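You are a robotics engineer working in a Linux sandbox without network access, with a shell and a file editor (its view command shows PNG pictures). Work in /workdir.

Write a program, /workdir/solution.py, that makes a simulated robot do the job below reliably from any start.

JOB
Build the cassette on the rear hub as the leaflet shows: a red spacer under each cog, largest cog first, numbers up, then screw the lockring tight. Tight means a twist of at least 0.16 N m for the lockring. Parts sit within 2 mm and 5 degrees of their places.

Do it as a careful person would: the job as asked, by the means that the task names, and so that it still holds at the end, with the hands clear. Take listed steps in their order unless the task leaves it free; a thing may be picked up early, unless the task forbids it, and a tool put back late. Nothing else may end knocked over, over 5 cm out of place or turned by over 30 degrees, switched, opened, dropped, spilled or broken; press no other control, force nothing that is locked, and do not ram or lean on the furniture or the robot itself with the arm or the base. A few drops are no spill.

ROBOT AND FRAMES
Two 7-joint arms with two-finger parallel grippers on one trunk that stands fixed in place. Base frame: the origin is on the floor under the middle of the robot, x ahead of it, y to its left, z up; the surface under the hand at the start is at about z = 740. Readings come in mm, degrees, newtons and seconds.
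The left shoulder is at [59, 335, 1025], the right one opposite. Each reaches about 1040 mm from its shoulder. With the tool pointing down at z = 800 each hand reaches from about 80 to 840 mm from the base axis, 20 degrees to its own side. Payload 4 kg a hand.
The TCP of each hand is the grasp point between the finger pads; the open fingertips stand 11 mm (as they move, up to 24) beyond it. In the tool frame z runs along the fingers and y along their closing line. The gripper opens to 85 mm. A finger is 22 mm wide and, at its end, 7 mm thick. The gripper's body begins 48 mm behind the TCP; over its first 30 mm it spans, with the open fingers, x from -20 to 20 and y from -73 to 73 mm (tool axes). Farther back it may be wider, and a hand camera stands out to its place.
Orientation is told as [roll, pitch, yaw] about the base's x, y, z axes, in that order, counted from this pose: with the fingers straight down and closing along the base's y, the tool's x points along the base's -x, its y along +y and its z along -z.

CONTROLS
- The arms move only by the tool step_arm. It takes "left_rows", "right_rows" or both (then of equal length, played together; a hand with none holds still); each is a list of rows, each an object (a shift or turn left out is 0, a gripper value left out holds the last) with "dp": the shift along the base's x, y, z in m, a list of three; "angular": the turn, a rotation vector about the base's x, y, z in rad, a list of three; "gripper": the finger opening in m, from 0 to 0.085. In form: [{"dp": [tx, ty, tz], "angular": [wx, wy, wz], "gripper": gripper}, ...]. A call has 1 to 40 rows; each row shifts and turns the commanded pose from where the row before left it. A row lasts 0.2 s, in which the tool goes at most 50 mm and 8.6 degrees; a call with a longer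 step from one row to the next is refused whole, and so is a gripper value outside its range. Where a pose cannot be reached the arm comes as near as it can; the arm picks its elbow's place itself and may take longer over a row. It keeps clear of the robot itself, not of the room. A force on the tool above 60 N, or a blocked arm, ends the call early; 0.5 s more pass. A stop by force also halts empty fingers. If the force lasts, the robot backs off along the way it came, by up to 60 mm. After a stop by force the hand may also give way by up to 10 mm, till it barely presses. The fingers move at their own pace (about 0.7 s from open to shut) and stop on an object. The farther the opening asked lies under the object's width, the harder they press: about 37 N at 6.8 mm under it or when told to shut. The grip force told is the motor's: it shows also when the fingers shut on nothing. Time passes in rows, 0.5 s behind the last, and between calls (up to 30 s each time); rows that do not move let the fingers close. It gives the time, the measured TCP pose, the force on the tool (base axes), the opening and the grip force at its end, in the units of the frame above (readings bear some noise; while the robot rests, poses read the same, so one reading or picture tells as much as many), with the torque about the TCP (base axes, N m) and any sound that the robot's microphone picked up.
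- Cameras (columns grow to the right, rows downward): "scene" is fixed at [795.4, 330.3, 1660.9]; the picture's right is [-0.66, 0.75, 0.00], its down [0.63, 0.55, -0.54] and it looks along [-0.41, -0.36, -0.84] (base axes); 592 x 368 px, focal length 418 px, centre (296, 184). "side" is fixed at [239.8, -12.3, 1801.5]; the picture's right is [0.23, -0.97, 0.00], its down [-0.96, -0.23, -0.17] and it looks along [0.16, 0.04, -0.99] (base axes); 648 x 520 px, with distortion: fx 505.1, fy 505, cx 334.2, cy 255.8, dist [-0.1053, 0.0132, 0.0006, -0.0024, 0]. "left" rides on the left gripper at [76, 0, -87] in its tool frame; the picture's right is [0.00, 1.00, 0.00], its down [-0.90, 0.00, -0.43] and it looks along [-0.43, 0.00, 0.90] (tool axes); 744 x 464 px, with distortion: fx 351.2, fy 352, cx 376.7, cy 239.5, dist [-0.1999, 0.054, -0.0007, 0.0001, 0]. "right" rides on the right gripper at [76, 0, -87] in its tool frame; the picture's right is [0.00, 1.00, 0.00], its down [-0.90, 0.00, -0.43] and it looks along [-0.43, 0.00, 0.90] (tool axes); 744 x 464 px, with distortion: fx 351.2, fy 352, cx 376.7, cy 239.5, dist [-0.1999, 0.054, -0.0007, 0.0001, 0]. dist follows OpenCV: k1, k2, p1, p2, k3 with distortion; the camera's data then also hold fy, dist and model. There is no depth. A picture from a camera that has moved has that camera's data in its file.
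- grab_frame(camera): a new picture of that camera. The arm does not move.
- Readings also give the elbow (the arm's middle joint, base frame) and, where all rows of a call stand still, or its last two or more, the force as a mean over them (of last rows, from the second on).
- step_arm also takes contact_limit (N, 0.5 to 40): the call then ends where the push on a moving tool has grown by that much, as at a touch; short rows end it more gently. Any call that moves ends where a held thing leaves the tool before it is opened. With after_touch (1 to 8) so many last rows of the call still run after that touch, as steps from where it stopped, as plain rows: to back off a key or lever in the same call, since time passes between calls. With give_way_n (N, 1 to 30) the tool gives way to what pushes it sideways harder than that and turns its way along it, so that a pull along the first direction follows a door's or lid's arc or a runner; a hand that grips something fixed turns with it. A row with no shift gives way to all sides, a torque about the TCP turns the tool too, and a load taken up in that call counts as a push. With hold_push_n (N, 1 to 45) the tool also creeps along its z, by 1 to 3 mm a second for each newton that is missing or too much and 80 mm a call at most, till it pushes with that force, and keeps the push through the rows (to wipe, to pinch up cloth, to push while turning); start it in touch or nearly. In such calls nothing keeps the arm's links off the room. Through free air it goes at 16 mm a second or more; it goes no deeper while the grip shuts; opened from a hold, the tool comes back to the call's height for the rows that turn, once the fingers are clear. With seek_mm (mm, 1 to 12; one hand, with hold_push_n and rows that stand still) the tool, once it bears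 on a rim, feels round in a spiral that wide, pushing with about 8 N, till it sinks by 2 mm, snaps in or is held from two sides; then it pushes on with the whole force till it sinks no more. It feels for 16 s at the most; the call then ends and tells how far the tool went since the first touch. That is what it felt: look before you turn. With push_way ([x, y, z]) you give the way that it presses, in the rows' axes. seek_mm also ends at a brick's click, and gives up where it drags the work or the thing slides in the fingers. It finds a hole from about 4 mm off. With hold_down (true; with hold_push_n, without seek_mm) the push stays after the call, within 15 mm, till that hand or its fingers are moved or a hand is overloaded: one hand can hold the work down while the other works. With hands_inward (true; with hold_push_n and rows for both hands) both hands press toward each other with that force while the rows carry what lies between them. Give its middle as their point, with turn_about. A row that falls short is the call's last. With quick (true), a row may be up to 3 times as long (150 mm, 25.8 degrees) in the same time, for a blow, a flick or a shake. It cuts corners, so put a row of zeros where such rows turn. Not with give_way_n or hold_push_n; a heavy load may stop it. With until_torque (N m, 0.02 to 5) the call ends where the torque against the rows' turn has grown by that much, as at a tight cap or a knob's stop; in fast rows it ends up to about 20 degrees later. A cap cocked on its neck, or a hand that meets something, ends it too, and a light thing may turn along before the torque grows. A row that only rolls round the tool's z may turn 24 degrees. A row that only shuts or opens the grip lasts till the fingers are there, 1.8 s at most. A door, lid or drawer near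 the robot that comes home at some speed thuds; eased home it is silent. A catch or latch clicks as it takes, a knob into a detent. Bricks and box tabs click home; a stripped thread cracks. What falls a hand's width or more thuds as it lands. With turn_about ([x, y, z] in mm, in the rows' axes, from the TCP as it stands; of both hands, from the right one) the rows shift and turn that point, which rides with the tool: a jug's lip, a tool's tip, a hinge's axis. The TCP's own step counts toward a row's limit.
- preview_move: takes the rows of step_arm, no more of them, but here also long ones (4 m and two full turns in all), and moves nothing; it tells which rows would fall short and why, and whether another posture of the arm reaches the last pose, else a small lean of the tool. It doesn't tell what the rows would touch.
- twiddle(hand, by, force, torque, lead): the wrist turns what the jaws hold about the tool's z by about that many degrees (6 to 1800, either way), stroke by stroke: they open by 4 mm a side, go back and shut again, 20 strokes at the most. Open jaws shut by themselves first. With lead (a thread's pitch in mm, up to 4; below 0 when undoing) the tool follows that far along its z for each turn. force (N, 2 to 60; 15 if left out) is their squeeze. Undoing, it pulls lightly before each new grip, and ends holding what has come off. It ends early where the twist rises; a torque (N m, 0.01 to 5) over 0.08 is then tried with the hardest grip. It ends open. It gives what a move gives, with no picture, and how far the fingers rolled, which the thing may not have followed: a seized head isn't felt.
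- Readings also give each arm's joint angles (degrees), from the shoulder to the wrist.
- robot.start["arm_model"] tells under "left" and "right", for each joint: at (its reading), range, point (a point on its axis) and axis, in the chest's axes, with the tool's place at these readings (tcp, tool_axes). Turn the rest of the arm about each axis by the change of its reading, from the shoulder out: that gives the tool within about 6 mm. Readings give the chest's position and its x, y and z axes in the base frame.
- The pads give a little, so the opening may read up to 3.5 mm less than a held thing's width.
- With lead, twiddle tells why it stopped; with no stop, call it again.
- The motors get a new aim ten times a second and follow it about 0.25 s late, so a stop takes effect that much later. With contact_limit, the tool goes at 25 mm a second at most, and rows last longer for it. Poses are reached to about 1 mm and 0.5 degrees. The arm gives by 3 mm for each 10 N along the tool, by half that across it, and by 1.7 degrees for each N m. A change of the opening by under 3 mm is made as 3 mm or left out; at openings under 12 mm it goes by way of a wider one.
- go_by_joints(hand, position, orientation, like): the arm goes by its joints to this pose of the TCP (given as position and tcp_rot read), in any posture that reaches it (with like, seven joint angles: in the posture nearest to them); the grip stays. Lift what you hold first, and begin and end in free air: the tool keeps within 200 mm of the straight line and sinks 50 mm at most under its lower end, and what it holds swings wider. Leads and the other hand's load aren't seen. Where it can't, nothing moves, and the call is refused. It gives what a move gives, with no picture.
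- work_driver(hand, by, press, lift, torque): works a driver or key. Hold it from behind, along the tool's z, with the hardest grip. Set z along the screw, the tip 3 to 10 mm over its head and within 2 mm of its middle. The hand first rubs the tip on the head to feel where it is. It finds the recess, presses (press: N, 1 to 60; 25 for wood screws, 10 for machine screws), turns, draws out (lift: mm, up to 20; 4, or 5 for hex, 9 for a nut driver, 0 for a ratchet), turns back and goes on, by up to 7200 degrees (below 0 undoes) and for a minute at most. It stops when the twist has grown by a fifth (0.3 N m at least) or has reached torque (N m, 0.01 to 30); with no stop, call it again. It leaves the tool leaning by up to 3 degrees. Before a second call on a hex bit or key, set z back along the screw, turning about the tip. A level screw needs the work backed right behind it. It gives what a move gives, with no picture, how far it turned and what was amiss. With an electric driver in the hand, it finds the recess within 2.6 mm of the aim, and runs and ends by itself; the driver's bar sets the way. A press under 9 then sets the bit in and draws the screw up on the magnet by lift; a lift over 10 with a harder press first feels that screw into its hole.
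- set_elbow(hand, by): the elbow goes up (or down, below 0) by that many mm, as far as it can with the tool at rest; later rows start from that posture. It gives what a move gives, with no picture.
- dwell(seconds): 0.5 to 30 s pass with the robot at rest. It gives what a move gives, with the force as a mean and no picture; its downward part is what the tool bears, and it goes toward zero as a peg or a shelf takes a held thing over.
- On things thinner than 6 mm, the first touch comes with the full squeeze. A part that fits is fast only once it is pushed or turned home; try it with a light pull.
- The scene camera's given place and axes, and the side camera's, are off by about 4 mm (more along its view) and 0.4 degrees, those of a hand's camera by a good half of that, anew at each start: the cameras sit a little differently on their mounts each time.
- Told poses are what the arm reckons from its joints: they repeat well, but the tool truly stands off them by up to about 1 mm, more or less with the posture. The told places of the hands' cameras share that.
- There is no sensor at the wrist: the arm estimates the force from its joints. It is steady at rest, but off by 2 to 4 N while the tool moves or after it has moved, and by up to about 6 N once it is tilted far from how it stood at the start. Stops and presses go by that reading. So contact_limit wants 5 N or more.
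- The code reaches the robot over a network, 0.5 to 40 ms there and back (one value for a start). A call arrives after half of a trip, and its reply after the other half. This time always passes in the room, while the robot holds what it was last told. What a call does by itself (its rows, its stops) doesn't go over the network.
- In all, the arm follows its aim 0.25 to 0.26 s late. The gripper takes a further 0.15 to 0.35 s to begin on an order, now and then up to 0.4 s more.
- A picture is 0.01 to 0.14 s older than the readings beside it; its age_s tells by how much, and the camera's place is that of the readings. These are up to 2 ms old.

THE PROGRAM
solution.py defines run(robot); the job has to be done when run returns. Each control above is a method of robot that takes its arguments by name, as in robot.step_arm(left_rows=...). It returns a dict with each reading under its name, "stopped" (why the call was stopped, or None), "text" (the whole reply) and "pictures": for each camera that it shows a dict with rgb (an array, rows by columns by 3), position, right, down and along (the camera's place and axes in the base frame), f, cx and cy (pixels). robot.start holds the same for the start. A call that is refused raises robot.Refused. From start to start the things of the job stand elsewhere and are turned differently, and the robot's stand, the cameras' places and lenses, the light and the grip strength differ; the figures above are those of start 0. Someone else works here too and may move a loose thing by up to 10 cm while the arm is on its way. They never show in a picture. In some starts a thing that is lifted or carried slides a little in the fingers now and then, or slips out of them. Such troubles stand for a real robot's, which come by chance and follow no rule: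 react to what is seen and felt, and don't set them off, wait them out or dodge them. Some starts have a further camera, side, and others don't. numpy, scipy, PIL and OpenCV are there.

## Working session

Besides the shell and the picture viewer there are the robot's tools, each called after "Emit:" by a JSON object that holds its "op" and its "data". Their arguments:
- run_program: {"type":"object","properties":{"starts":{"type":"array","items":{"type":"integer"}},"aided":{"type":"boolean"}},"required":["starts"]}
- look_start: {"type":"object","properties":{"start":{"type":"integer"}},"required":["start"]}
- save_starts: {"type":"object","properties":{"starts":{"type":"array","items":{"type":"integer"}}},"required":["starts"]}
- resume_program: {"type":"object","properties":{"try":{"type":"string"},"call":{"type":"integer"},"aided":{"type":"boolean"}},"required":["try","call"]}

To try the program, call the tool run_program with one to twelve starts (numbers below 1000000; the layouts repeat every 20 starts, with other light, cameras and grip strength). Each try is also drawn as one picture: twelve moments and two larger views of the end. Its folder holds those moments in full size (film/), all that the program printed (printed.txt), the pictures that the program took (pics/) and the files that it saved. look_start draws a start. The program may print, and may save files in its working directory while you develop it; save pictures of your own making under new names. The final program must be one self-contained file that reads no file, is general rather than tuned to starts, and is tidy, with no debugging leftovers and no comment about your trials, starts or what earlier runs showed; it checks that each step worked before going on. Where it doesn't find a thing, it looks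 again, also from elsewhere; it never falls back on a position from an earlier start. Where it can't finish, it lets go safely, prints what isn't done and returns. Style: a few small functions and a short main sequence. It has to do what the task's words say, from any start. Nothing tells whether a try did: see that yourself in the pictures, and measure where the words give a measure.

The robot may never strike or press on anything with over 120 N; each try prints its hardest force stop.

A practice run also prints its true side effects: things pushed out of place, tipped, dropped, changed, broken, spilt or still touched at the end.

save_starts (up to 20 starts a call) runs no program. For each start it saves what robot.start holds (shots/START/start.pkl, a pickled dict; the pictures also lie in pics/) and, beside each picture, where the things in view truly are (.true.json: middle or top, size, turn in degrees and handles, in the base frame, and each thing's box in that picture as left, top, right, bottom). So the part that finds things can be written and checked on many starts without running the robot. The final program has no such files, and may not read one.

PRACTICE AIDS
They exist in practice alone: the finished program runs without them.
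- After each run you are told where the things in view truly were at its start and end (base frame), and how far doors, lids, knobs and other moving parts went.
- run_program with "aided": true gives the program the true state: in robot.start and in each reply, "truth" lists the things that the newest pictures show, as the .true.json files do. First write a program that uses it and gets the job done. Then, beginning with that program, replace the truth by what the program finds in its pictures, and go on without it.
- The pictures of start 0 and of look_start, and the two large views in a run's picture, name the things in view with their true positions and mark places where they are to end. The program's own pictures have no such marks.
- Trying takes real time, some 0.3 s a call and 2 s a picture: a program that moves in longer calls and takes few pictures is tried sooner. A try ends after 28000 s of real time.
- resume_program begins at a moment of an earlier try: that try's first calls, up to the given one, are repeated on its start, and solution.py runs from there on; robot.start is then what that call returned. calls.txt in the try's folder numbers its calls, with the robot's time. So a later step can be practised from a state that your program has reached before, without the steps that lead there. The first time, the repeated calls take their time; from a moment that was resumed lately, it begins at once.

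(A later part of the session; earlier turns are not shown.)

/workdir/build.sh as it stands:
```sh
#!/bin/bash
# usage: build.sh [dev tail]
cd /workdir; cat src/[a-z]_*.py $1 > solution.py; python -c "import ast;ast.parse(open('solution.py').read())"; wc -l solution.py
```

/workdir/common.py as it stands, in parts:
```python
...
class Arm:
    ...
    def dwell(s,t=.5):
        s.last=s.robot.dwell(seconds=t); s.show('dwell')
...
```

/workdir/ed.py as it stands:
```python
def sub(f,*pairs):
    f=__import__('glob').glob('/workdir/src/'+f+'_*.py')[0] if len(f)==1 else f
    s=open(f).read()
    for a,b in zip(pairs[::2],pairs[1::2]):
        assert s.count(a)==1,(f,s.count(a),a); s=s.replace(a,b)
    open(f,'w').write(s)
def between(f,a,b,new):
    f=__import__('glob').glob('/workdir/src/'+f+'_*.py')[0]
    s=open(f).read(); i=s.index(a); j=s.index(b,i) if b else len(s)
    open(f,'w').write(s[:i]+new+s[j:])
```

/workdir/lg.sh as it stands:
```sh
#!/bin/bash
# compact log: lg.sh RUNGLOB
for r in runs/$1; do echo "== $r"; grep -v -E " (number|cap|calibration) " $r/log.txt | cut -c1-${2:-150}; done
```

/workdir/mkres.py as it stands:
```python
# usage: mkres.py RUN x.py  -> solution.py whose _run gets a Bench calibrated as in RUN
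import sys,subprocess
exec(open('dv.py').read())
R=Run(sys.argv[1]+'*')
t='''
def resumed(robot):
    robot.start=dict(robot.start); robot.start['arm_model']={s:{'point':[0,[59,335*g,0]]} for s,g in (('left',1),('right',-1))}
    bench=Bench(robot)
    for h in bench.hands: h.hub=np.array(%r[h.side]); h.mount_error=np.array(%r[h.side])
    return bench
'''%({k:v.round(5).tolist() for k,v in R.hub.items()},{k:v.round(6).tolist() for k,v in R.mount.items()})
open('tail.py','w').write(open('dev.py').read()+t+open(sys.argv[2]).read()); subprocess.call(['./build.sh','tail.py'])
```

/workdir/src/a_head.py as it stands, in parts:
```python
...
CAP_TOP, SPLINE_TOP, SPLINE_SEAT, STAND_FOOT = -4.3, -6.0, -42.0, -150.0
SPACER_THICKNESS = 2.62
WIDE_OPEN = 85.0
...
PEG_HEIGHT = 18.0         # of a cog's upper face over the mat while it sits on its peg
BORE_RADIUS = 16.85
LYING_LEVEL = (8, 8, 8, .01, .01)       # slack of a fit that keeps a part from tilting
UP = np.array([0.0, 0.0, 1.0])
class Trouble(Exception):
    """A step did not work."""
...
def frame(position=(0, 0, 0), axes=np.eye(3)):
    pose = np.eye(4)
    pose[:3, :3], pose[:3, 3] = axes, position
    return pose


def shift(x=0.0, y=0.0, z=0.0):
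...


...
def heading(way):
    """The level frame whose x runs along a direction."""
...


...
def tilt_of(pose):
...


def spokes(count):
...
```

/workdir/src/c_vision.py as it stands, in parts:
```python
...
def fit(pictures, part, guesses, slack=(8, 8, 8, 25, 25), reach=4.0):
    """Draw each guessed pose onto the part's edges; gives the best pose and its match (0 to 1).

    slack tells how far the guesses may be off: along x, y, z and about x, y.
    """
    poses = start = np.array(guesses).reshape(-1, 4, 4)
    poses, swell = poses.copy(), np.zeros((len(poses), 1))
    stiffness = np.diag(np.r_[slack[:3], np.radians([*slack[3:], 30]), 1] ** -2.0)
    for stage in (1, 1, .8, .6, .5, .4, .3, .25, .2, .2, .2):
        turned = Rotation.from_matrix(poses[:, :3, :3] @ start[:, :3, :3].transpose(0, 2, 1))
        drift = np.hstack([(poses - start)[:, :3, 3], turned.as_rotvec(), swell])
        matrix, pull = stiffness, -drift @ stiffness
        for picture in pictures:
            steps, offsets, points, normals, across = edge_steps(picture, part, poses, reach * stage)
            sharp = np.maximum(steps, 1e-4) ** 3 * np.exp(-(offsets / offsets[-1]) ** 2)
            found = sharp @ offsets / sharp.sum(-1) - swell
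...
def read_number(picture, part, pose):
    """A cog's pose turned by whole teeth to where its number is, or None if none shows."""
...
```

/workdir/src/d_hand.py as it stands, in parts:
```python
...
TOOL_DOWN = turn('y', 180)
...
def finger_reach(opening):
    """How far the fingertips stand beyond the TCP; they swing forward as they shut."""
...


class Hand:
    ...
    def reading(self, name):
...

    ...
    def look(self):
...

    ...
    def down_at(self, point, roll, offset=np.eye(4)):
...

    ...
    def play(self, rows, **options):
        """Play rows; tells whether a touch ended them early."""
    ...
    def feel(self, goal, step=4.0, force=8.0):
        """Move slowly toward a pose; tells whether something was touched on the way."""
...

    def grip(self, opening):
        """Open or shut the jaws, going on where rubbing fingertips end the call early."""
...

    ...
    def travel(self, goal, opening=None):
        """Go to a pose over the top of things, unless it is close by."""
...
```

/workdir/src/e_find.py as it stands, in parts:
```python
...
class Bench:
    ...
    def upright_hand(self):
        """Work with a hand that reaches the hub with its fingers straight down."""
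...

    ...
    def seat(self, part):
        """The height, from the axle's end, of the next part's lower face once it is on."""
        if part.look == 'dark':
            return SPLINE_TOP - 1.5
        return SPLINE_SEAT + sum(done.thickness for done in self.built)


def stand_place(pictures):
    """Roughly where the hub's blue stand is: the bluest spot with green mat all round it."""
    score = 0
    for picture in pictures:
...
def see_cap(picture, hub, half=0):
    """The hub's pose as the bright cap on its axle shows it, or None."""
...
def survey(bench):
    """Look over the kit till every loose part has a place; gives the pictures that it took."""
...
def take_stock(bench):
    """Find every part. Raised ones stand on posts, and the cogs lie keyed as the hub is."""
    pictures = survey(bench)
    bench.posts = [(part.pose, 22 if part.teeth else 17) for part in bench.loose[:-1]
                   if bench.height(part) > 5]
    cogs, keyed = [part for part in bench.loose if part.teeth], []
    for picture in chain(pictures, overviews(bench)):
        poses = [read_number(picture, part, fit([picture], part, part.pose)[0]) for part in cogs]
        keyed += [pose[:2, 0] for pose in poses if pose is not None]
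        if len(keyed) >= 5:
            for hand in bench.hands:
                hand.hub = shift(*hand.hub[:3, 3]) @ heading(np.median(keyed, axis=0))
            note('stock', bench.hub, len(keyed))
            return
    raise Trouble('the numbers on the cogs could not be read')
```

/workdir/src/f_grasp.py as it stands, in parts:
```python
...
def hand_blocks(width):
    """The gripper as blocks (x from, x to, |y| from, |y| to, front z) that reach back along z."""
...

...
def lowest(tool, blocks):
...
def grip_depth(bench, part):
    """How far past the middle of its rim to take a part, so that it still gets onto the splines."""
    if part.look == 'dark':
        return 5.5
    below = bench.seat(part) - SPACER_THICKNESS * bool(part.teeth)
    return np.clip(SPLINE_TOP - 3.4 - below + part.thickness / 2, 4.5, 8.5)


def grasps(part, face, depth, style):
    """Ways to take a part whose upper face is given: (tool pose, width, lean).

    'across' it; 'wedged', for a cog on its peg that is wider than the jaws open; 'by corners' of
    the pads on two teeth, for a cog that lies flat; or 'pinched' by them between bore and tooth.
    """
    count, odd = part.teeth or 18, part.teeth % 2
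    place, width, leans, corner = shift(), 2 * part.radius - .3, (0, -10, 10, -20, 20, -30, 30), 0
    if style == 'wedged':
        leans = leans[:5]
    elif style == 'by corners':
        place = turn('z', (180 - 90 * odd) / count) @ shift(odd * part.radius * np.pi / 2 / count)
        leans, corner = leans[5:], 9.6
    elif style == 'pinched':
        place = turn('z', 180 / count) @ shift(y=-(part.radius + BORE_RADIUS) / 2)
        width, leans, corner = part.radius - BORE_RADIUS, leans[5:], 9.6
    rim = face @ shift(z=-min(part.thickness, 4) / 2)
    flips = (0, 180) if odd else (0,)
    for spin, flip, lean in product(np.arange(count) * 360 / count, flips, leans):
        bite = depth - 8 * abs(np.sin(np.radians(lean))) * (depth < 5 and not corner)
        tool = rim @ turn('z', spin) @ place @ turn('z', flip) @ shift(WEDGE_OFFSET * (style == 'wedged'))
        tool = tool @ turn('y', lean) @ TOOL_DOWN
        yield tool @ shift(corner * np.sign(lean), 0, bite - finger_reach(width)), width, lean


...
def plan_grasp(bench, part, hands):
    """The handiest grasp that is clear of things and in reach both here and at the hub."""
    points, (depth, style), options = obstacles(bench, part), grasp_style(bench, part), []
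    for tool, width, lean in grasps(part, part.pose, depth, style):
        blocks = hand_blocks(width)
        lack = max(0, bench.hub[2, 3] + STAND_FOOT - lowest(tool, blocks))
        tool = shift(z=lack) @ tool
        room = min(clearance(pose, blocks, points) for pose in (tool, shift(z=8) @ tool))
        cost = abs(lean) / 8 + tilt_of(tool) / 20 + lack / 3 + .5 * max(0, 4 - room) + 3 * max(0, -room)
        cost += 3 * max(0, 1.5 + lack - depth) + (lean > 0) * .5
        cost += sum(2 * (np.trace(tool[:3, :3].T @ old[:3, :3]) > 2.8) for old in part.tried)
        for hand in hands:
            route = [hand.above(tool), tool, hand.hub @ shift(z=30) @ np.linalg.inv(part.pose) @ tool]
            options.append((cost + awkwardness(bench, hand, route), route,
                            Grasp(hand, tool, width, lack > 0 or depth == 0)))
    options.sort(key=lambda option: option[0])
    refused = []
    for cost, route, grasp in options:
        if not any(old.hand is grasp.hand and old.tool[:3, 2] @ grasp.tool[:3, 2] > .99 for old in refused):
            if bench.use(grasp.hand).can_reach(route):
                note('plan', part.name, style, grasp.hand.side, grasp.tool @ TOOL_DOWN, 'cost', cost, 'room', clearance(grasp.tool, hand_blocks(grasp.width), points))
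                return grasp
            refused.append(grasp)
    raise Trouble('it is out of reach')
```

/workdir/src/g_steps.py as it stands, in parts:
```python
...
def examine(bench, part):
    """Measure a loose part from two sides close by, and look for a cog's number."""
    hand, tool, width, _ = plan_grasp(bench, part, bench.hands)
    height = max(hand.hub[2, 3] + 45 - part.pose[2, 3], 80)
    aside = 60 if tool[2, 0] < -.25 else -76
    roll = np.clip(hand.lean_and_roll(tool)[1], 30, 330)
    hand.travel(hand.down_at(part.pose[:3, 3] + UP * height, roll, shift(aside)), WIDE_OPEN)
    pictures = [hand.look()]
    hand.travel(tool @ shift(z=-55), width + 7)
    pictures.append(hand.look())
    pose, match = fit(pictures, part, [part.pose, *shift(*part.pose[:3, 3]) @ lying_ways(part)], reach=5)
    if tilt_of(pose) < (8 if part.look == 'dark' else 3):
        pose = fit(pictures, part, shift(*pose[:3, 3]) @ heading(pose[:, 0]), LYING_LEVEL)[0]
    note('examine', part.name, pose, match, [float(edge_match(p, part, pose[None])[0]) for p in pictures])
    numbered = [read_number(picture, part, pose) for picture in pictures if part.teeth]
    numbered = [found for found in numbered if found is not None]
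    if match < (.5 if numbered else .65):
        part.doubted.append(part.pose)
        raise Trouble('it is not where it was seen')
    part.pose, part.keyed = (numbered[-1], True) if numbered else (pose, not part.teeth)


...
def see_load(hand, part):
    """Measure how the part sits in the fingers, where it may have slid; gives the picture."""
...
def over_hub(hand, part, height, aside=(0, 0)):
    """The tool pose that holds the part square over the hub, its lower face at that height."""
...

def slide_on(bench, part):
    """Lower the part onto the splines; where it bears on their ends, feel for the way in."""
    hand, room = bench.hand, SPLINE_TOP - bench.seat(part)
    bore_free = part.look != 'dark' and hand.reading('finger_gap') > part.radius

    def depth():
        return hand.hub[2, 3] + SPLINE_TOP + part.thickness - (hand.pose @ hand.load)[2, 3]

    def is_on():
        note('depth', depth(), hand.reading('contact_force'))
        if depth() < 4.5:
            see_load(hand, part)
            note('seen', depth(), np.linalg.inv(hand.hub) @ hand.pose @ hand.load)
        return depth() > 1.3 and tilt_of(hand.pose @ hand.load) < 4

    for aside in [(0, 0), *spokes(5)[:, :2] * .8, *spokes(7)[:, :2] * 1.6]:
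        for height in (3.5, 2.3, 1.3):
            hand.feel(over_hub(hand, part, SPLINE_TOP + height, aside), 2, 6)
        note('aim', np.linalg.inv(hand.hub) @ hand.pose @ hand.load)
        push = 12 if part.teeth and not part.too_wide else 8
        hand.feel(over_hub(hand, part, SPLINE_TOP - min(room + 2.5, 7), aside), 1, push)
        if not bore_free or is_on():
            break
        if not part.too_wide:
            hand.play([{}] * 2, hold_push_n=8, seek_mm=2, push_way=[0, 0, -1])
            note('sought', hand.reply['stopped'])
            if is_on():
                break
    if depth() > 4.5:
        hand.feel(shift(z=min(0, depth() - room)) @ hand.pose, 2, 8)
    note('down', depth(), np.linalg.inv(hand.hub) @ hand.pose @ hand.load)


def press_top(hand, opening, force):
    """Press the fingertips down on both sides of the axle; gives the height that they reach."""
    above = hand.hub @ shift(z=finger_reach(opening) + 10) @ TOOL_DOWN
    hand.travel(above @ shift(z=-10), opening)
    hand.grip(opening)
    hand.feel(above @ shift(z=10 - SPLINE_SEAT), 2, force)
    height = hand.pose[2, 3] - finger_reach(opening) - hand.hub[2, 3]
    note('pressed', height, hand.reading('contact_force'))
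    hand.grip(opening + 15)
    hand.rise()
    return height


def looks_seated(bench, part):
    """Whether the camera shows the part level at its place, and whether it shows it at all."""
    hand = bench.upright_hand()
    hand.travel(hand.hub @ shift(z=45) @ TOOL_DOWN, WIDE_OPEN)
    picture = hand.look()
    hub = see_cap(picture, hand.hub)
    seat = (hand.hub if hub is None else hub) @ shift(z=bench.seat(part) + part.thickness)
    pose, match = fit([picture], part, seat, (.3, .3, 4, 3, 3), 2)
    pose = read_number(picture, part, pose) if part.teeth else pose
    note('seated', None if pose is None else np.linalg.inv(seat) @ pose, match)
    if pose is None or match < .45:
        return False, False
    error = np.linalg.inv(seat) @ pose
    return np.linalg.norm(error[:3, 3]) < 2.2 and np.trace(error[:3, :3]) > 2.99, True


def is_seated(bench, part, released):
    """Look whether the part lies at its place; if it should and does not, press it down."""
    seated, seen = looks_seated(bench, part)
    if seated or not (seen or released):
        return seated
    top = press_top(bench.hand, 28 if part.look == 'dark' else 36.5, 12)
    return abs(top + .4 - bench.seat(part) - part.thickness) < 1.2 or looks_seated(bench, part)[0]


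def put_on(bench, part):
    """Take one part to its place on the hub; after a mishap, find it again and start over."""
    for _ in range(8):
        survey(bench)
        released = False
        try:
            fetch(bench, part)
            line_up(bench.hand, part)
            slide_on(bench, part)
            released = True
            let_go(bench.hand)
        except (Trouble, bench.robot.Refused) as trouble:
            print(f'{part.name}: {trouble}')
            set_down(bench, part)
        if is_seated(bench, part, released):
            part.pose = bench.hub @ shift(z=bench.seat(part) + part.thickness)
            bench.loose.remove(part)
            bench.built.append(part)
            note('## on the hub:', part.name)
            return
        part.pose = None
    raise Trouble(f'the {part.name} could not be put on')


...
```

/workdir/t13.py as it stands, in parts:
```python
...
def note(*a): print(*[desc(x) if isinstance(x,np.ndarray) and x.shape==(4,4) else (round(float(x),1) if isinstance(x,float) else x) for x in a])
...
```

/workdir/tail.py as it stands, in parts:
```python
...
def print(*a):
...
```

View /workdir/v/a.png

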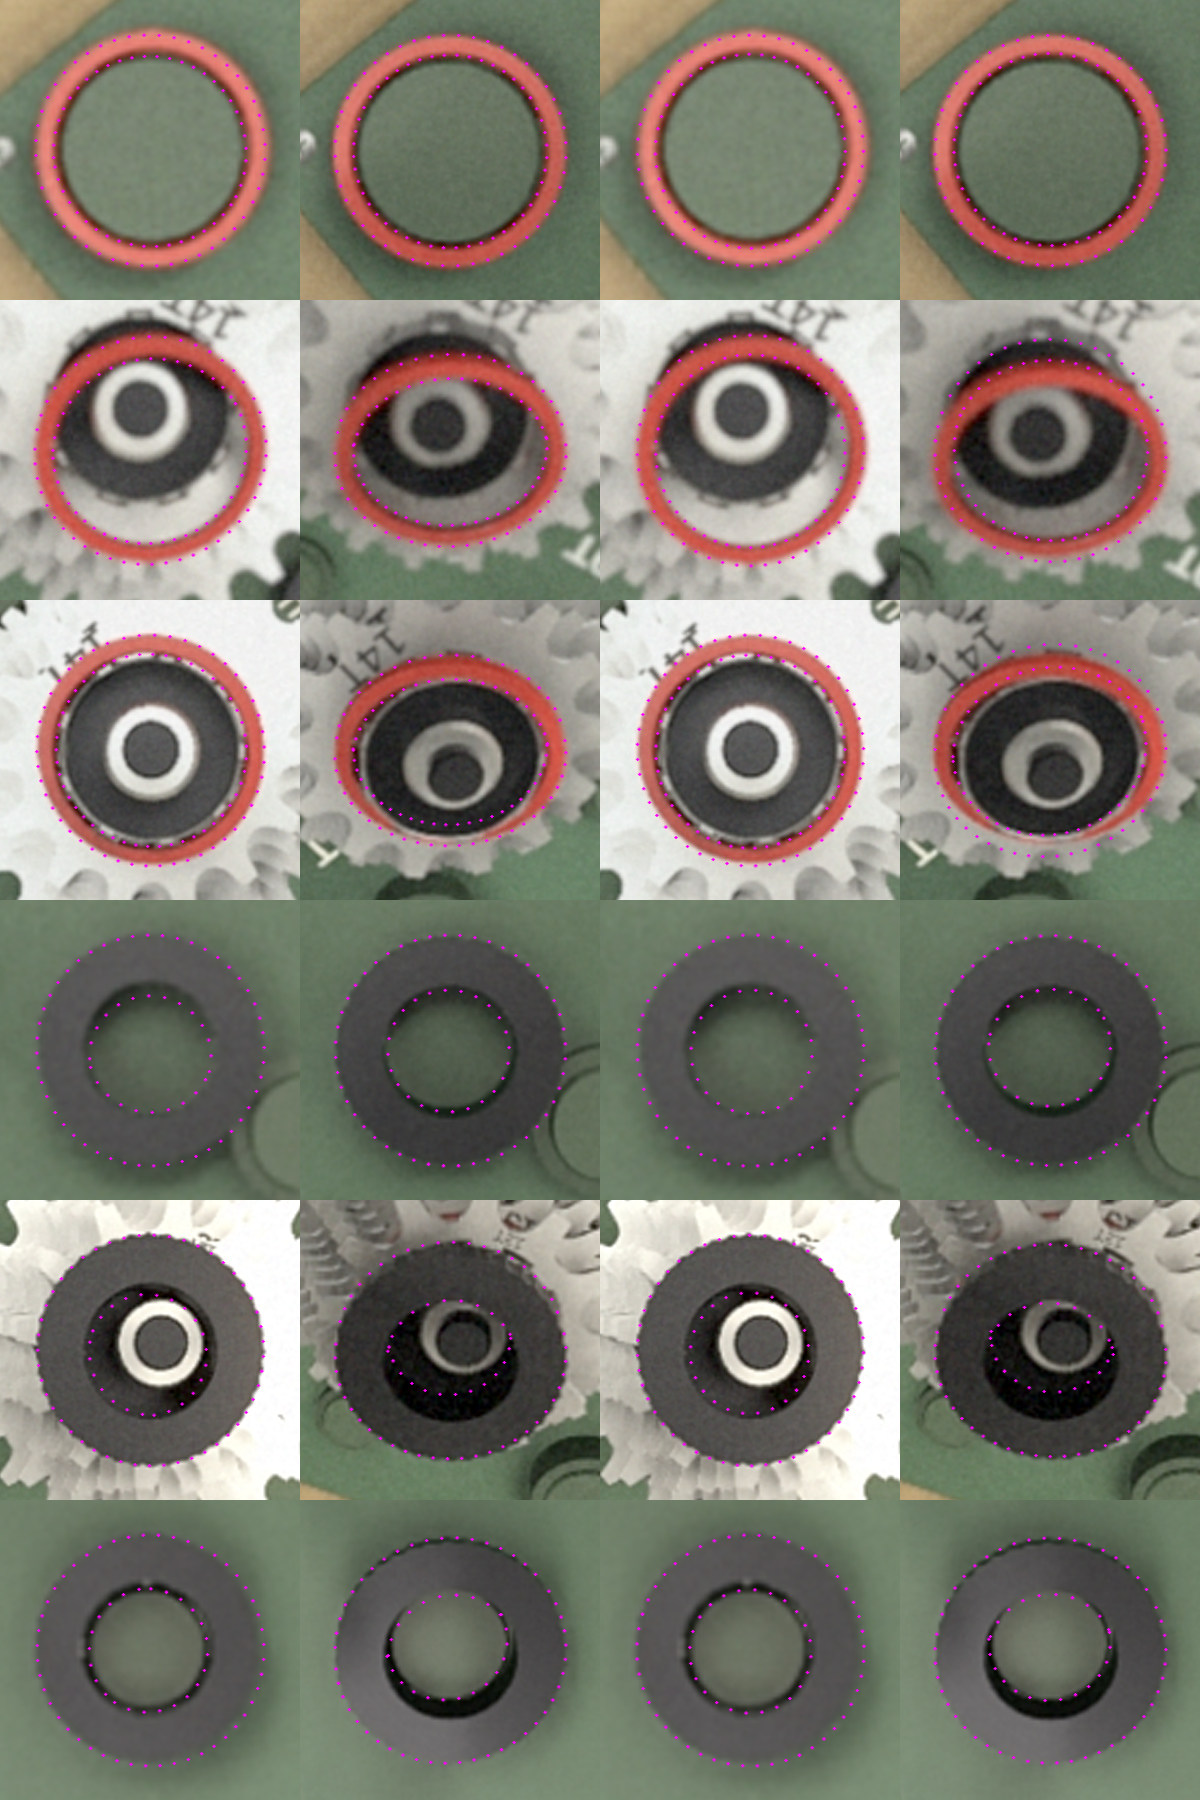

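```bash
cd /workdir && grep -n "^def \|^class " src/f_grasp.py src/g_steps.py | cut -c1-60 && cat > e.py <<'E'
from ed import *
sub('c',"np.radians([*slack[3:], 30]), 1] ** -2.0)","np.radians([*slack[3:], spin_slack]), 1] ** -2.0)",
"    stiffness = np.diag","    spin_slack = 30 if part.teeth else .1\n    stiffness = np.diag")
sub('g','aside = 60 if tool[2, 0] < -.25 else -76','aside = 60 if tool[2, 0] > .25 else -76',
'''    if tilt_of(pose) < (8 if part.look == 'dark' else 3):
        pose = fit(pictures, part, shift(*pose[:3, 3]) @ heading(pose[:, 0]), LYING_LEVEL)[0]
''','''    level, level_match = fit(pictures, part, shift(*pose[:3, 3]) @ heading(pose[:, 0]), LYING_LEVEL)
    if tilt_of(pose) < 3 or (level_match > match - .1 and not part.teeth):
        pose = level
''')
sub('e','''        return SPLINE_SEAT + sum(done.thickness for done in self.built)
''','''        return SPLINE_SEAT + sum(done.thickness for done in self.built)

    def top_cog(self, part):
        """The height of the cog that the fingertips meet when they put the next part on."""
        return self.seat(part) - SPACER_THICKNESS * bool(part.teeth)
''',
'''    pictures = survey(bench)
''','''    pictures = survey(bench)
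    spacers = [part for part in bench.loose if part.look == 'red']
    places = sorted((part.pose for part in spacers), key=lambda pose: np.hypot(*(pose - bench.hub)[:2, 3]))
    for part, pose in zip(spacers, places[:1] + places[:0:-1]):     # the handiest ones go on last
        part.pose = pose
''')
sub('f','''    below = bench.seat(part) - SPACER_THICKNESS * bool(part.teeth)
    return np.clip(SPLINE_TOP - 3.4 - below + part.thickness / 2, 4.5, 8.5)''',
'''    return np.clip(SPLINE_TOP - 4.5 - bench.top_cog(part) + part.thickness / 2, 4.4, DEEP_GRIP)''',
"bite = depth - 8 * abs(np.sin(np.radians(lean))) * (depth < 5 and not corner)",
"bite = depth - 8 * abs(np.sin(np.radians(lean))) * (depth < DEEP_GRIP and not corner)",
"cost = abs(lean) / 8 + tilt_of","cost = abs(lean) / (8 if depth == DEEP_GRIP else 3) + tilt_of",
"        return 5.5\n","        return 6\n")
sub('a','BORE_RADIUS =','DEEP_GRIP = 8.5           # how far the fingertips go past a rim where there is room for them\nBORE_RADIUS =')
between('g','def slide_on','def press_top','''def slide_on(bench, part):
    """Lower the part onto the splines; where it bears on their ends, feel for the way in."""
    hand, room = bench.hand, SPLINE_TOP - bench.seat(part)
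    gap = hand.reading('finger_gap')

    def held():
        return np.linalg.inv(hand.hub) @ hand.pose @ hand.load

    def depth():
        return SPLINE_TOP + part.thickness - held()[2, 3]

    def fingers_down():
        return lowest(hand.pose, hand_blocks(gap)) < hand.hub[2, 3] + bench.top_cog(part) + 1.2

    def lower(aside=(0, 0)):
        for height in (3.5, 2.3, 1.3):
            hand.feel(over_hub(hand, part, SPLINE_TOP + height, aside), 2, 6)
        note('aim', held())
        push = 12 if part.teeth and not part.too_wide else 8
        hand.feel(over_hub(hand, part, SPLINE_TOP - min(room + 2.5, 7), aside), 1, push)

    def is_on():
        note('depth', depth(), hand.reading('contact_force'), 'tips', lowest(hand.pose, hand_blocks(gap)) - hand.hub[2, 3] - bench.top_cog(part))
        if depth() < 4.5:
            see_load(hand, part)
            note('seen', depth(), held())
        will_drop_on = fingers_down() and np.hypot(*held()[:2, 3]) < 1.1
        return (depth() > 1.3 or will_drop_on) and tilt_of(held()) < 4

    lower()
    bore_free = part.look != 'dark' and gap > part.radius
    for aside in [(0, 0), *spokes(5)[:, :2] * .9 * part.too_wide, (0, 0)] * bore_free:
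        if is_on():
            break
        if not (part.too_wide or fingers_down()):
            hand.play([{}] * 2, hold_push_n=8, seek_mm=2, push_way=[0, 0, -1])
            note('sought', hand.reply['stopped'])
            if is_on():
                break
        lower(aside)
    if depth() > 4.5:
        hand.feel(shift(z=min(0, depth() - room)) @ hand.pose, 2, 8)
    note('down', depth(), held())


''')
between('g','def looks_seated','def put_on','''def looks_seated(bench, part):
    """Whether the camera shows the part level at its place; notes its pose if it shows it at all."""
    hand = bench.upright_hand()
    hand.travel(hand.hub @ shift(z=45) @ TOOL_DOWN, WIDE_OPEN)
    picture = hand.look()
    hub = see_cap(picture, hand.hub)
    seat = (hand.hub if hub is None else hub) @ shift(z=bench.seat(part) + part.thickness)
    pose, match = fit([picture], part, seat, (.3, .3, 4, 3, 3), 2)
    pose = read_number(picture, part, pose) if part.teeth else pose
    note('seated', None if pose is None else np.linalg.inv(seat) @ pose, match)
    part.pose = pose if match > .45 else None
    if part.pose is None:
        return False
    error = np.linalg.inv(seat) @ pose
    return np.linalg.norm(error[:3, 3]) < 2.2 and np.trace(error[:3, :3]) > 2.99


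def is_seated(bench, part, released):
    """Look whether the part lies at its place; if it should and does not, press it down."""
    if looks_seated(bench, part):
        return True
    if part.pose is None and not released:
        return False
    top = press_top(bench.hand, 28 if part.look == 'dark' else 36.5, 12)
    return abs(top + .2 - bench.seat(part) - part.thickness) < 1.2 or looks_seated(bench, part)


''')
sub('g','''            return
        part.pose = None
    raise''','''            return
    raise''')
E
python e.py; cat > x4.py <<'E'
exec_src = None
def tq(hand): return hand.reading('ft_torque')[2]
def series(hand, tool, grip, tag):
    hand.travel(tool @ shift(z=-15), 55); hand.feel(tool, 2); hand.grip(grip)
    a = tq(hand); tw = []
    for _ in range(8):
        hand.play([{'angular': [0, 0, -np.radians(1.5)]}] * 2); tw.append(tq(hand))
    hand.play([{}] * 5); b = tq(hand); hand.reply = hand.robot.dwell(seconds=2); c = tq(hand)
    gf = hand.reading('grip_force')
    hand.grip(55); builtins.print(tag, 'before', a, tw, 'mean %.2f' % np.mean(tw[2:]), 'still', b, c, 'open', tq(hand), 'grip', gf)
def until(hand, tool, grip, lim):
    hand.travel(tool @ shift(z=-15), 55); hand.feel(tool, 2); hand.grip(grip); y = hand.reading('tcp_rot')[2]
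    hand.play([{'angular': [0, 0, -np.radians(1.5)]}] * 20, until_torque=lim)
    builtins.print('  until', lim, 'turned %.1f' % (y - hand.reading('tcp_rot')[2]), tq(hand), (hand.reply['stopped'] or '')[:80]); hand.grip(55)
def tw(hand, tool, by, torque):
    hand.travel(tool @ shift(z=-15), 55); hand.feel(tool, 2); z = hand.pose[2, 3]; t = CLOCK[0]
    hand.reply = hand.robot.twiddle(hand=hand.side, by=by, force=30, torque=torque, lead=1.0)
    builtins.print('twiddle z %.1f -> %.1f, %.0f s' % (z, hand.pose[2, 3], CLOCK[0] - t), hand.reply['text'][:260].replace('\n', ' | '))
def _run(robot):
    bench = resumed(robot); hand = bench.hands[0] if bench.hands[0].pose[1, 3] < 150 else bench.hands[1]
    tool = hand.down_at(hand.hub[:3, 3] + UP * (SPLINE_TOP + .3 + finger_reach(40)), 180)
    series(hand, tool, 55, 'open')
    tw(hand, tool, 540, .35)
    series(hand, tool, 28, 'loose')
    for lim in (.1, .15, .25): until(hand, tool, 28, lim)
    for k in range(4):
        tw(hand, tool, 540, .35)
        if hand.reply['stopped']: break
    series(hand, tool, 28, 'tight'); series(hand, tool, 55, 'open')
    for lim in (.2, .3, .4): until(hand, tool, 28, lim)
    tw(hand, tool, 200, .8)
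    series(hand, tool, 0, 'tight'); press_top(hand, 28, 6)
E
python mkres.py 042_start134 x4.py
```

```text
src/f_grasp.py:6:def obstacles(bench, part):
src/f_grasp.py:24:def hand_blocks(width):
src/f_grasp.py:32:def clearance(tool, blocks, points):
src/f_grasp.py:39:def lowest(tool, blocks):
src/f_grasp.py:45:def grip_depth(bench, part):
src/f_grasp.py:53:def grasps(part, face, depth, style):
src/f_grasp.py:78:def grasp_style(bench, part):
src/f_grasp.py:88:def awkwardness(bench, hand, route):
src/f_grasp.py:98:def plan_grasp(bench, part, hands):
src/g_steps.py:3:def examine(bench, part):
src/g_steps.py:25:def wedge(hand, tool):
src/g_steps.py:38:def clasp(hand, tool, width, on_mat):
src/g_steps.py:49:def pick(bench, part):
src/g_steps.py:64:def let_go(hand):
src/g_steps.py:75:def turn_over(bench, part):
src/g_steps.py:113:def fetch(bench, part):
src/g_steps.py:124:def set_down(bench, part):
src/g_steps.py:138:def see_load(hand, part):
src/g_steps.py:154:def over_hub(hand, part, height, aside=(0
src/g_steps.py:159:def line_up(hand, part):
src/g_steps.py:173:def slide_on(bench, part):
src/g_steps.py:206:def press_top(hand, opening, force):
src/g_steps.py:219:def looks_seated(bench, part):
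src/g_steps.py:235:def is_seated(bench, part, released):
src/g_steps.py:244:def put_on(bench, part):
src/g_steps.py:270:def resists(hand, tool):
src/g_steps.py:284:def tighten(bench):
src/g_steps.py:299:def run(robot):
1133 solution.py
```

Emit:
{"op": "resume_program", "data": {"try": "042_start134", "call": 611}}

```text
start 134: the program ran to its end; ended at 1289 s after 151 calls; force stops 0; side effects: none; picture: runs/043_start134/film.png
truly, at the start (base frame, mm): cassette spacer middle [324.0, 207.0, 755.0], turned -90.0 degrees; twenty-one-tooth cog middle [520.0, 186.0, 761.0], turned -90.0 degrees; cassette spacer middle [324.0, 138.0, 755.0], turned -90.0 degrees; nineteen-tooth cog middle [585.0, 90.0, 761.0], turned -90.0 degrees; cassette spacer middle [324.0, 69.0, 755.0], turned -90.0 degrees; seventeen-tooth cog middle [585.0, -88.0, 761.0], turned -90.0 degrees; cassette spacer middle [324.0, 0.0, 755.0], turned -90.0 degrees; sixteen-tooth cog middle [518.0, -190.0, 761.0], turned -90.0 degrees; cassette spacer middle [324.0, -69.0, 755.0], turned -90.0 degrees; fifteen-tooth cog middle [408.0, 198.0, 761.0], turned -90.0 degrees; cassette spacer middle [324.0, -138.0, 755.0], turned -90.0 degrees; fourteen-tooth cog middle [412.0, 103.0, 761.0], turned -90.0 degrees; cassette spacer middle [324.0, -207.0, 755.0], turned -90.0 degrees; thirteen-tooth cog middle [412.0, -103.0, 761.0], turned -90.0 degrees; cassette spacer middle [392.0, 0.0, 755.0], turned -90.0 degrees; twelve-tooth cog middle [408.0, -198.0, 761.0], turned -90.0 degrees
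truly, at the end (base frame, mm): cassette spacer middle [475.0, 0.0, 884.0], turned -92.0 degrees; twenty-one-tooth cog middle [475.0, 0.0, 856.0], turned -89.0 degrees; cassette spacer middle [475.0, 0.0, 871.0], turned -92.0 degrees; nineteen-tooth cog middle [475.0, 0.0, 860.0], turned -91.0 degrees; cassette spacer middle [475.0, 0.0, 862.0], turned -88.0 degrees; seventeen-tooth cog middle [475.0, 0.0, 864.0], turned -90.0 degrees; cassette spacer middle [475.0, 0.0, 858.0], turned -89.0 degrees; sixteen-tooth cog middle [475.0, 0.0, 869.0], turned -89.0 degrees; cassette spacer middle [475.0, 0.0, 867.0], turned -88.0 degrees; fifteen-tooth cog middle [475.0, 0.0, 873.0], turned -90.0 degrees; cassette spacer middle [475.0, 0.0, 875.0], turned -90.0 degrees; fourteen-tooth cog middle [475.0, 0.0, 878.0], turned -90.0 degrees; cassette spacer middle [475.0, 0.0, 880.0], turned -89.0 degrees; thirteen-tooth cog middle [475.0, 0.0, 882.0], turned -90.0 degrees; cassette spacer middle [475.0, 0.0, 853.0], turned -89.0 degrees; twelve-tooth cog middle [475.0, 0.0, 887.0], turned -92.0 degrees
: [12.9,
loose before 0.14 [0.16, 0.06, 0.07, 0.01, 0.17, 0.18, 0.15, 0.02] mean 0.10 still 0.01 0.0 open 0.1 grip 20.8
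  until 0.1 turned 3.2 0.19 stopped in row 4 (left hand): the torque grew by the amount asked; the commanded
  until 0.15 turned 29.8 0.13 
  until 0.25 turned 29.5 0.09 
twiddle z 911.4 -> 910.4, 38 s clock: 1003.3 | left_position: [475.4, -0.6, 910.4] | left_tcp_rot: [0.0, -0.2, -39.0] | left_contact_force: [-0.4, 1.5, 0.3] | left_mean force: [-0.27, 1.37, 0.32] | left_ft_torque: [0.25, -0.02, -0.06] | left_finger_gap: 58.8 | left_grip_force: 0.0 | left_joint angles: [11.
twiddle z 911.3 -> 911.1, 43 s clock: 1056.2 | left_position: [475.0, -0.4, 911.1] | left_tcp_rot: [-0.2, 0.0, -38.3] | left_contact_force: [0.2, 1.0, -0.5] | left_mean force: [0.09, 1.02, -0.08] | left_ft_torque: [0.28, 0.03, 0.26] | left_finger_gap: 58.8 | left_grip_force: 0.1 | left_joint angles: [11.5,
twiddle z 911.3 -> 912.3, 44 s clock: 1110.1 | left_position: [475.2, -0.5, 912.3] | left_tcp_rot: [-0.2, -0.3, -38.7] | left_contact_force: [-0.9, 0.8, 0.3] | left_mean force: [-0.74, 0.61, 0.71] | left_ft_torque: [0.17, -0.11, 0.02] | left_finger_gap: 58.8 | left_grip_force: 0.2 | left_joint angles: [11.
twiddle z 911.8 -> 912.6, 45 s clock: 1164.5 | left_position: [475.3, -0.3, 912.6] | left_tcp_rot: [0.1, -0.4, -38.6] | left_contact_force: [-0.5, 1.1, -0.3] | left_mean force: [-0.71, 0.39, -0.17] | left_ft_torque: [0.12, -0.08, 0.07] | left_finger_gap: 58.8 | left_grip_force: 0.1 | left_joint angles: [11
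tight before 0.19 [0.17, 0.44, 0.35, 0.44, 0.37, 0.29, 0.22, 0.08] mean 0.29 still 0.02 0.0 open -0.12 grip 21.2
open before 0.24 [0.25, 0.13, -0.06, 0.21, 0.18, 0.05, 0.03, 0.02] mean 0.07 still 0.02 0.03 open 0.03 grip 0.1
  until 0.2 turned 0.7 0.04 stopped in row 3 (left hand): the torque grew by the amount asked; the commanded
  until 0.3 turned 1.9 -0.26 stopped in row 3 (left hand): the torque grew by the amount asked; the commanded
  until 0.4 turned 29.6 0.28 
twiddle z 911.7 -> 912.0, 10 s clock: 1252.7 | left_position: [477.0, -2.0, 912.0] | left_tcp_rot: [0.2, 0.2, -59.1] | left_contact_force: [0.2, -0.1, 0.7] | left_mean force: [-0.46, -0.57, 0.67] | left_ft_torque: [0.29, 0.1, 0.03] | left_finger_gap: 59.5 | left_grip_force: 0.1 | left_joint angles: [10.5, 
tight before 0.07 [0.35, 0.38, 0.16, 0.29, 0.51, 0.25, 0.25, 0.32] mean 0.30 still 0.26 0.25 open 0.07 grip 20.7
sim 1289 s, real 1010 s, 0 pictures {'step_arm': 119, 'dwell': 7, 'twiddle': 247}
```

```bash
cd /workdir && cat > e.py <<'E'
from ed import *
between('g','def resists','def run','''def twist_borne(hand, tool):
    """Grip the lockring hard and turn on by small steps; gives the twist that it bears at rest."""
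    hand.travel(tool @ shift(z=-10), 55)
    hand.feel(tool, 2)
    hand.grip(0)
    twists = []
    for _ in range(4):
        hand.play([{'angular': [0, 0, -np.radians(2)]}] * 2 + [{}] * 6)
        twists.append(hand.reading('ft_torque')[2])
    note('twists', np.array(twists), hand.reading('grip_force'), hand.pose @ TOOL_DOWN)
    hand.grip(55)
    return sorted(twists)[-2]


def tighten(bench):
    """Screw the lockring on till it is felt to be down and tight."""
    hand = bench.upright_hand()
    tool = hand.down_at(hand.hub[:3, 3] + UP * (SPLINE_TOP + 1 + finger_reach(40)), 180)
    for _ in range(9):
        hand.travel(tool @ shift(z=-10), 55)
        hand.feel(tool, 2)
        hand.reply = bench.robot.twiddle(hand=hand.side, by=400, force=60, torque=.35, lead=1.0)
        note('twiddle', hand.reply['stopped'], hand.pose @ TOOL_DOWN, hand.reading('finger_gap'))
        if twist_borne(hand, tool) > TIGHT_TWIST and press_top(hand, 28, 6) < SPLINE_TOP + 7.5:
            return
    raise Trouble('the lockring does not come tight')


''')
sub('a','BORE_RADIUS =','TIGHT_TWIST = 0.2         # N m, with a margin over the 0.16 asked for\nBORE_RADIUS =')
E
python e.py; cat > x5.py <<'E'
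def _run(robot):
    bench = resumed(robot); bench.hand = bench.hands[0] if bench.hands[0].pose[1, 3] < 150 else bench.hands[1]
    tighten(bench); hand = bench.hand
    tool = hand.down_at(hand.hub[:3, 3] + UP * (SPLINE_TOP + 1 + finger_reach(40)), 180)
    for k in range(3): twist_borne(hand, tool)
E
python mkres.py 042_start134 x5.py
```

```text
1106 solution.py
```

Emit:
{"op": "resume_program", "data": {"try": "042_start134", "call": 611}}

```text
start 134: the program ran to its end; ended at 1079 s after 79 calls; force stops 0; side effects: none; picture: runs/044_start134/film.png
truly, at the start (base frame, mm): cassette spacer middle [324.0, 207.0, 755.0], turned -90.0 degrees; twenty-one-tooth cog middle [520.0, 186.0, 761.0], turned -90.0 degrees; cassette spacer middle [324.0, 138.0, 755.0], turned -90.0 degrees; nineteen-tooth cog middle [585.0, 90.0, 761.0], turned -90.0 degrees; cassette spacer middle [324.0, 69.0, 755.0], turned -90.0 degrees; seventeen-tooth cog middle [585.0, -88.0, 761.0], turned -90.0 degrees; cassette spacer middle [324.0, 0.0, 755.0], turned -90.0 degrees; sixteen-tooth cog middle [518.0, -190.0, 761.0], turned -90.0 degrees; cassette spacer middle [324.0, -69.0, 755.0], turned -90.0 degrees; fifteen-tooth cog middle [408.0, 198.0, 761.0], turned -90.0 degrees; cassette spacer middle [324.0, -138.0, 755.0], turned -90.0 degrees; fourteen-tooth cog middle [412.0, 103.0, 761.0], turned -90.0 degrees; cassette spacer middle [324.0, -207.0, 755.0], turned -90.0 degrees; thirteen-tooth cog middle [412.0, -103.0, 761.0], turned -90.0 degrees; cassette spacer middle [392.0, 0.0, 755.0], turned -90.0 degrees; twelve-tooth cog middle [408.0, -198.0, 761.0], turned -90.0 degrees
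truly, at the end (base frame, mm): cassette spacer middle [475.0, 0.0, 884.0], turned -91.0 degrees; twenty-one-tooth cog middle [475.0, 0.0, 856.0], turned -89.0 degrees; nineteen-tooth cog middle [475.0, 0.0, 860.0], turned -90.0 degrees; seventeen-tooth cog middle [475.0, 0.0, 864.0], turned -90.0 degrees; sixteen-tooth cog middle [475.0, 0.0, 869.0], turned -89.0 degrees; fifteen-tooth cog middle [475.0, 0.0, 873.0], turned -90.0 degrees; fourteen-tooth cog middle [475.0, 0.0, 878.0], turned -90.0 degrees; thirteen-tooth cog middle [475.0, 0.0, 882.0], turned -90.0 degrees; twelve-tooth cog middle [475.0, 0.0, 887.0], turned -92.0 degrees; lockring middle [475.0, 0.0, 889.0], turned 49.0 degrees; leaflet middle [755.0, -2.0, 873.0], turned -87.0 degrees; dust ring middle [542.0, 305.0, 753.0], turned -90.0 degrees; snap ring middle [385.0, 310.0, 755.0], turned -90.0 degrees; sprocket driver middle [460.0, 358.0, 757.0], turned -90.0 degrees; bearing shield middle [572.0, -465.0, 752.0], turned -90.0 degrees; new jockey wheel middle [588.0, -545.0, 755.0], turned -90.0 degrees
sim 1079 s, real 244 s, 0 pictures {'step_arm': 73, 'twiddle': 171}
```

```bash
cd /workdir && ./lg.sh '044*'
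```

```text
== runs/044_start134
  879 p0 twiddle None [474.9, -0.1, 910.7]/[-0.4, -0.0, 101.1] 58.8
  895 p0 twists [0.11, 0.19, 0.05, 0.08] 20.7 [475.7, -1.4, 911.8]/[0.5, -0.2, 125.0]
  939 p0 twiddle None [475.4, -0.9, 910.8]/[0.1, -0.3, 101.3] 60.0
  954 p0 twists [0.15, 0.08, 0.0, 0.16] 21.0 [475.7, -1.4, 912.5]/[-0.3, 0.3, 125.4]
  998 p0 twiddle None [475.2, -0.4, 911.6]/[0.4, -0.2, 100.7] 60.0
 1013 p0 twists [0.23, 0.25, 0.37, 0.13] 20.6 [475.7, -1.3, 912.5]/[0.2, 0.0, 125.4]
 1024 p0 pressed 0.36 [-0.4, 0.2, 2.0]
 1044 p0 twists [0.16, 0.24, 0.32, 0.15] 20.6 [475.0, -0.5, 911.5]/[-0.2, 0.2, 125.7]
 1061 p0 twists [0.28, 0.24, 0.23, 0.19] 20.9 [475.5, -0.9, 911.6]/[0.1, -0.1, 125.1]
 1077 p0 twists [0.32, 0.15, 0.07, 0.1] 20.8 [475.2, -0.7, 912.6]/[0.1, 0.0, 125.0]
```

```bash
cd /workdir && cat > x5.py <<'E'
def tq(hand): return hand.reading('ft_torque')[2]
def truth(hand, tag):
    hand.look(); t = {t['name']: t for t in TRUTH}
    r, c = t.get('lockring'), t.get('twelve-tooth cog')
    builtins.print(tag, 'ring', r and (r['centre'], r['yaw']), '12T', c and c['yaw'], 'hand yaw %.1f z %.1f' % (hand.reading('tcp_rot')[2], hand.pose[2, 3]))
def rest(hand):
    out = [tq(hand)]
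    for k in range(3): hand.play([{}] * 3); out.append(tq(hand))
    hand.reply = hand.robot.dwell(seconds=1); out.append(tq(hand)); return out
def _run(robot):
    bench = resumed(robot); hand = bench.hand = bench.hands[0] if bench.hands[0].pose[1, 3] < 150 else bench.hands[1]
    tool = hand.down_at(hand.hub[:3, 3] + UP * (SPLINE_TOP + 2 + finger_reach(40)), 180)
    truth(hand, 'start')
    for by in (540, 450, 120, 120, 120, 120):
        hand.travel(tool @ shift(z=-10), 55); hand.feel(tool, 2)
        hand.reply = robot.twiddle(hand=hand.side, by=by, force=60, torque=.35, lead=1.0)
        builtins.print(hand.reply['stopped'], hand.reply['text'][-200:].replace('\n', ' | '))
        truth(hand, 'tw%d' % by)
        hand.feel(frame(tool[:3, 3], hand.pose[:3, :3]), 2); hand.grip(0)
        for k in range(2):
            hand.play([{'angular': [0, 0, -np.radians(2)]}] * 3); truth(hand, '   %s' % rest(hand))
        hand.grip(55)
    builtins.print(TRUTH[0])
E
python mkres.py 042_start134 x5.py
```

```text
1124 solution.py
```

Emit:
{"op": "resume_program", "data": {"try": "042_start134", "call": 611, "aided": true}}

```text
start 134: the program ran to its end; ended at 1090 s after 126 calls; force stops 0; side effects: none; picture: runs/045_start134/film.png
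truly, at the start (base frame, mm): cassette spacer middle [324.0, 207.0, 755.0], turned -90.0 degrees; twenty-one-tooth cog middle [520.0, 186.0, 761.0], turned -90.0 degrees; cassette spacer middle [324.0, 138.0, 755.0], turned -90.0 degrees; nineteen-tooth cog middle [585.0, 90.0, 761.0], turned -90.0 degrees; cassette spacer middle [324.0, 69.0, 755.0], turned -90.0 degrees; seventeen-tooth cog middle [585.0, -88.0, 761.0], turned -90.0 degrees; cassette spacer middle [324.0, 0.0, 755.0], turned -90.0 degrees; sixteen-tooth cog middle [518.0, -190.0, 761.0], turned -90.0 degrees; cassette spacer middle [324.0, -69.0, 755.0], turned -90.0 degrees; fifteen-tooth cog middle [408.0, 198.0, 761.0], turned -90.0 degrees; cassette spacer middle [324.0, -138.0, 755.0], turned -90.0 degrees; fourteen-tooth cog middle [412.0, 103.0, 761.0], turned -90.0 degrees; cassette spacer middle [324.0, -207.0, 755.0], turned -90.0 degrees; thirteen-tooth cog middle [412.0, -103.0, 761.0], turned -90.0 degrees; cassette spacer middle [392.0, 0.0, 755.0], turned -90.0 degrees; twelve-tooth cog middle [408.0, -198.0, 761.0], turned -90.0 degrees
truly, at the end (base frame, mm): cassette spacer middle [475.0, 0.0, 884.0], turned -91.0 degrees; twenty-one-tooth cog middle [475.0, 0.0, 856.0], turned -89.0 degrees; nineteen-tooth cog middle [475.0, 0.0, 860.0], turned -90.0 degrees; seventeen-tooth cog middle [475.0, 0.0, 864.0], turned -90.0 degrees; sixteen-tooth cog middle [475.0, 0.0, 869.0], turned -89.0 degrees; fifteen-tooth cog middle [475.0, 0.0, 873.0], turned -90.0 degrees; fourteen-tooth cog middle [475.0, 0.0, 878.0], turned -90.0 degrees; thirteen-tooth cog middle [475.0, 0.0, 882.0], turned -90.0 degrees; twelve-tooth cog middle [475.0, 0.0, 887.0], turned -89.0 degrees; lockring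 middle [475.0, 0.0, 889.0], turned -95.0 degrees; leaflet middle [755.0, -2.0, 873.0], turned -87.0 degrees; dust ring middle [542.0, 305.0, 753.0], turned -90.0 degrees; snap ring middle [385.0, 310.0, 755.0], turned -90.0 degrees; sprocket driver middle [460.0, 358.0, 757.0], turned -90.0 degrees; bearing shield middle [572.0, -465.0, 752.0], turned -90.0 degrees; new jockey wheel middle [588.0, -545.0, 755.0], turned -90.0 degrees
.0, 1.0]] | fingers rolled: 450.0 | strokes: 4
tw450 ring ([475.0, 0.0, 890.0], -16.0) 12T -89.0 hand yaw 51.4 z 911.1
   [0.01, 0.0, 0.0, 0.0, 0.0] ring ([475.0, 0.0, 890.0], -22.0) 12T -89.0 hand yaw 45.5 z 913.7
   [0.11, 0.1, 0.11, 0.11, 0.1] ring ([475.0, 0.0, 890.0], -29.0) 12T -89.0 hand yaw 39.2 z 913.7
None , 12.0, 105.4, 0.4, 77.1, 73.5] | right_elbow: [43.1, -336.0, 1445.1] | chest position: [-0.1, 0.1, 1024.9] | chest axes: [[1.0, 0.0, 0.0], [0.0, 1.0, 0.0], [0.0, 0.0, 1.0]] | fingers rolled: 120.0 | strokes: 2
tw120 ring ([475.0, 0.0, 890.0], -148.0) 12T -89.0 hand yaw 21.4 z 913.0
   [0.14, 0.13, 0.12, 0.1, 0.08] ring ([475.0, 0.0, 890.0], -154.0) 12T -89.0 hand yaw 15.1 z 913.2
   [0.09, 0.08, 0.07, 0.07, 0.06] ring ([475.0, 0.0, 890.0], -160.0) 12T -89.0 hand yaw 9.4 z 913.2
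None , 12.0, 105.4, 0.4, 77.1, 73.5] | right_elbow: [43.1, -336.0, 1445.1] | chest position: [-0.1, 0.1, 1024.9] | chest axes: [[1.0, 0.0, 0.0], [0.0, 1.0, 0.0], [0.0, 0.0, 1.0]] | fingers rolled: 120.0 | strokes: 2
tw120 ring ([475.0, 0.0, 889.0], 80.0) 12T -89.0 hand yaw 21.5 z 912.8
   [0.09, 0.08, 0.08, 0.09, 0.08] ring ([475.0, 0.0, 889.0], 75.0) 12T -89.0 hand yaw 15.6 z 914.1
   [0.02, 0.01, 0.01, 0.01, 0.01] ring ([475.0, 0.0, 889.0], 68.0) 12T -89.0 hand yaw 9.5 z 914.0
None , 11.9, 105.4, 0.4, 77.1, 73.5] | right_elbow: [43.1, -336.0, 1445.1] | chest position: [-0.1, 0.1, 1024.9] | chest axes: [[1.0, 0.0, 0.0], [0.0, 1.0, 0.0], [0.0, 0.0, 1.0]] | fingers rolled: 120.0 | strokes: 2
tw120 ring ([475.0, 0.0, 889.0], -52.0) 12T -89.0 hand yaw 20.8 z 912.9
   [0.02, 0.02, 0.01, 0.01, 0.01] ring ([475.0, 0.0, 889.0], -58.0) 12T -89.0 hand yaw 15.2 z 913.8
   [0.09, 0.07, 0.08, 0.07, 0.08] ring ([475.0, 0.0, 889.0], -64.0) 12T -89.0 hand yaw 9.2 z 913.7
None , 11.9, 105.4, 0.4, 77.1, 73.5] | right_elbow: [43.1, -336.0, 1445.1] | chest position: [-0.1, 0.1, 1024.9] | chest axes: [[1.0, 0.0, 0.0], [0.0, 1.0, 0.0], [0.0, 0.0, 1.0]] | fingers rolled: 120.0 | strokes: 2
tw120 ring ([475.0, 0.0, 889.0], -95.0) 12T -89.0 hand yaw 21.2 z 913.7
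   [0.04, 0.02, 0.03, 0.03, 0.03] ring ([475.0, 0.0, 889.0], -95.0) 12T -89.0 hand yaw 15.4 z 913.3
   [0.19, 0.17, 0.17, 0.17, 0.17] ring ([475.0, 0.0, 889.0], -95.0) 12T -89.0 hand yaw 9.6 z 913.3
{'name': 'cassette spacer', 'centre': [475.0, 0.0, 884.0], 'size': [41.0, 41.0, 3.0], 'yaw': -91.0, 'tilt': 0, 'foot_top_z': [883.0, 886.0]}
sim 1090 s, real 172 s, 19 pictures {'grab_frame': 19, 'step_arm': 72, 'twiddle': 68, 'dwell': 12}
```

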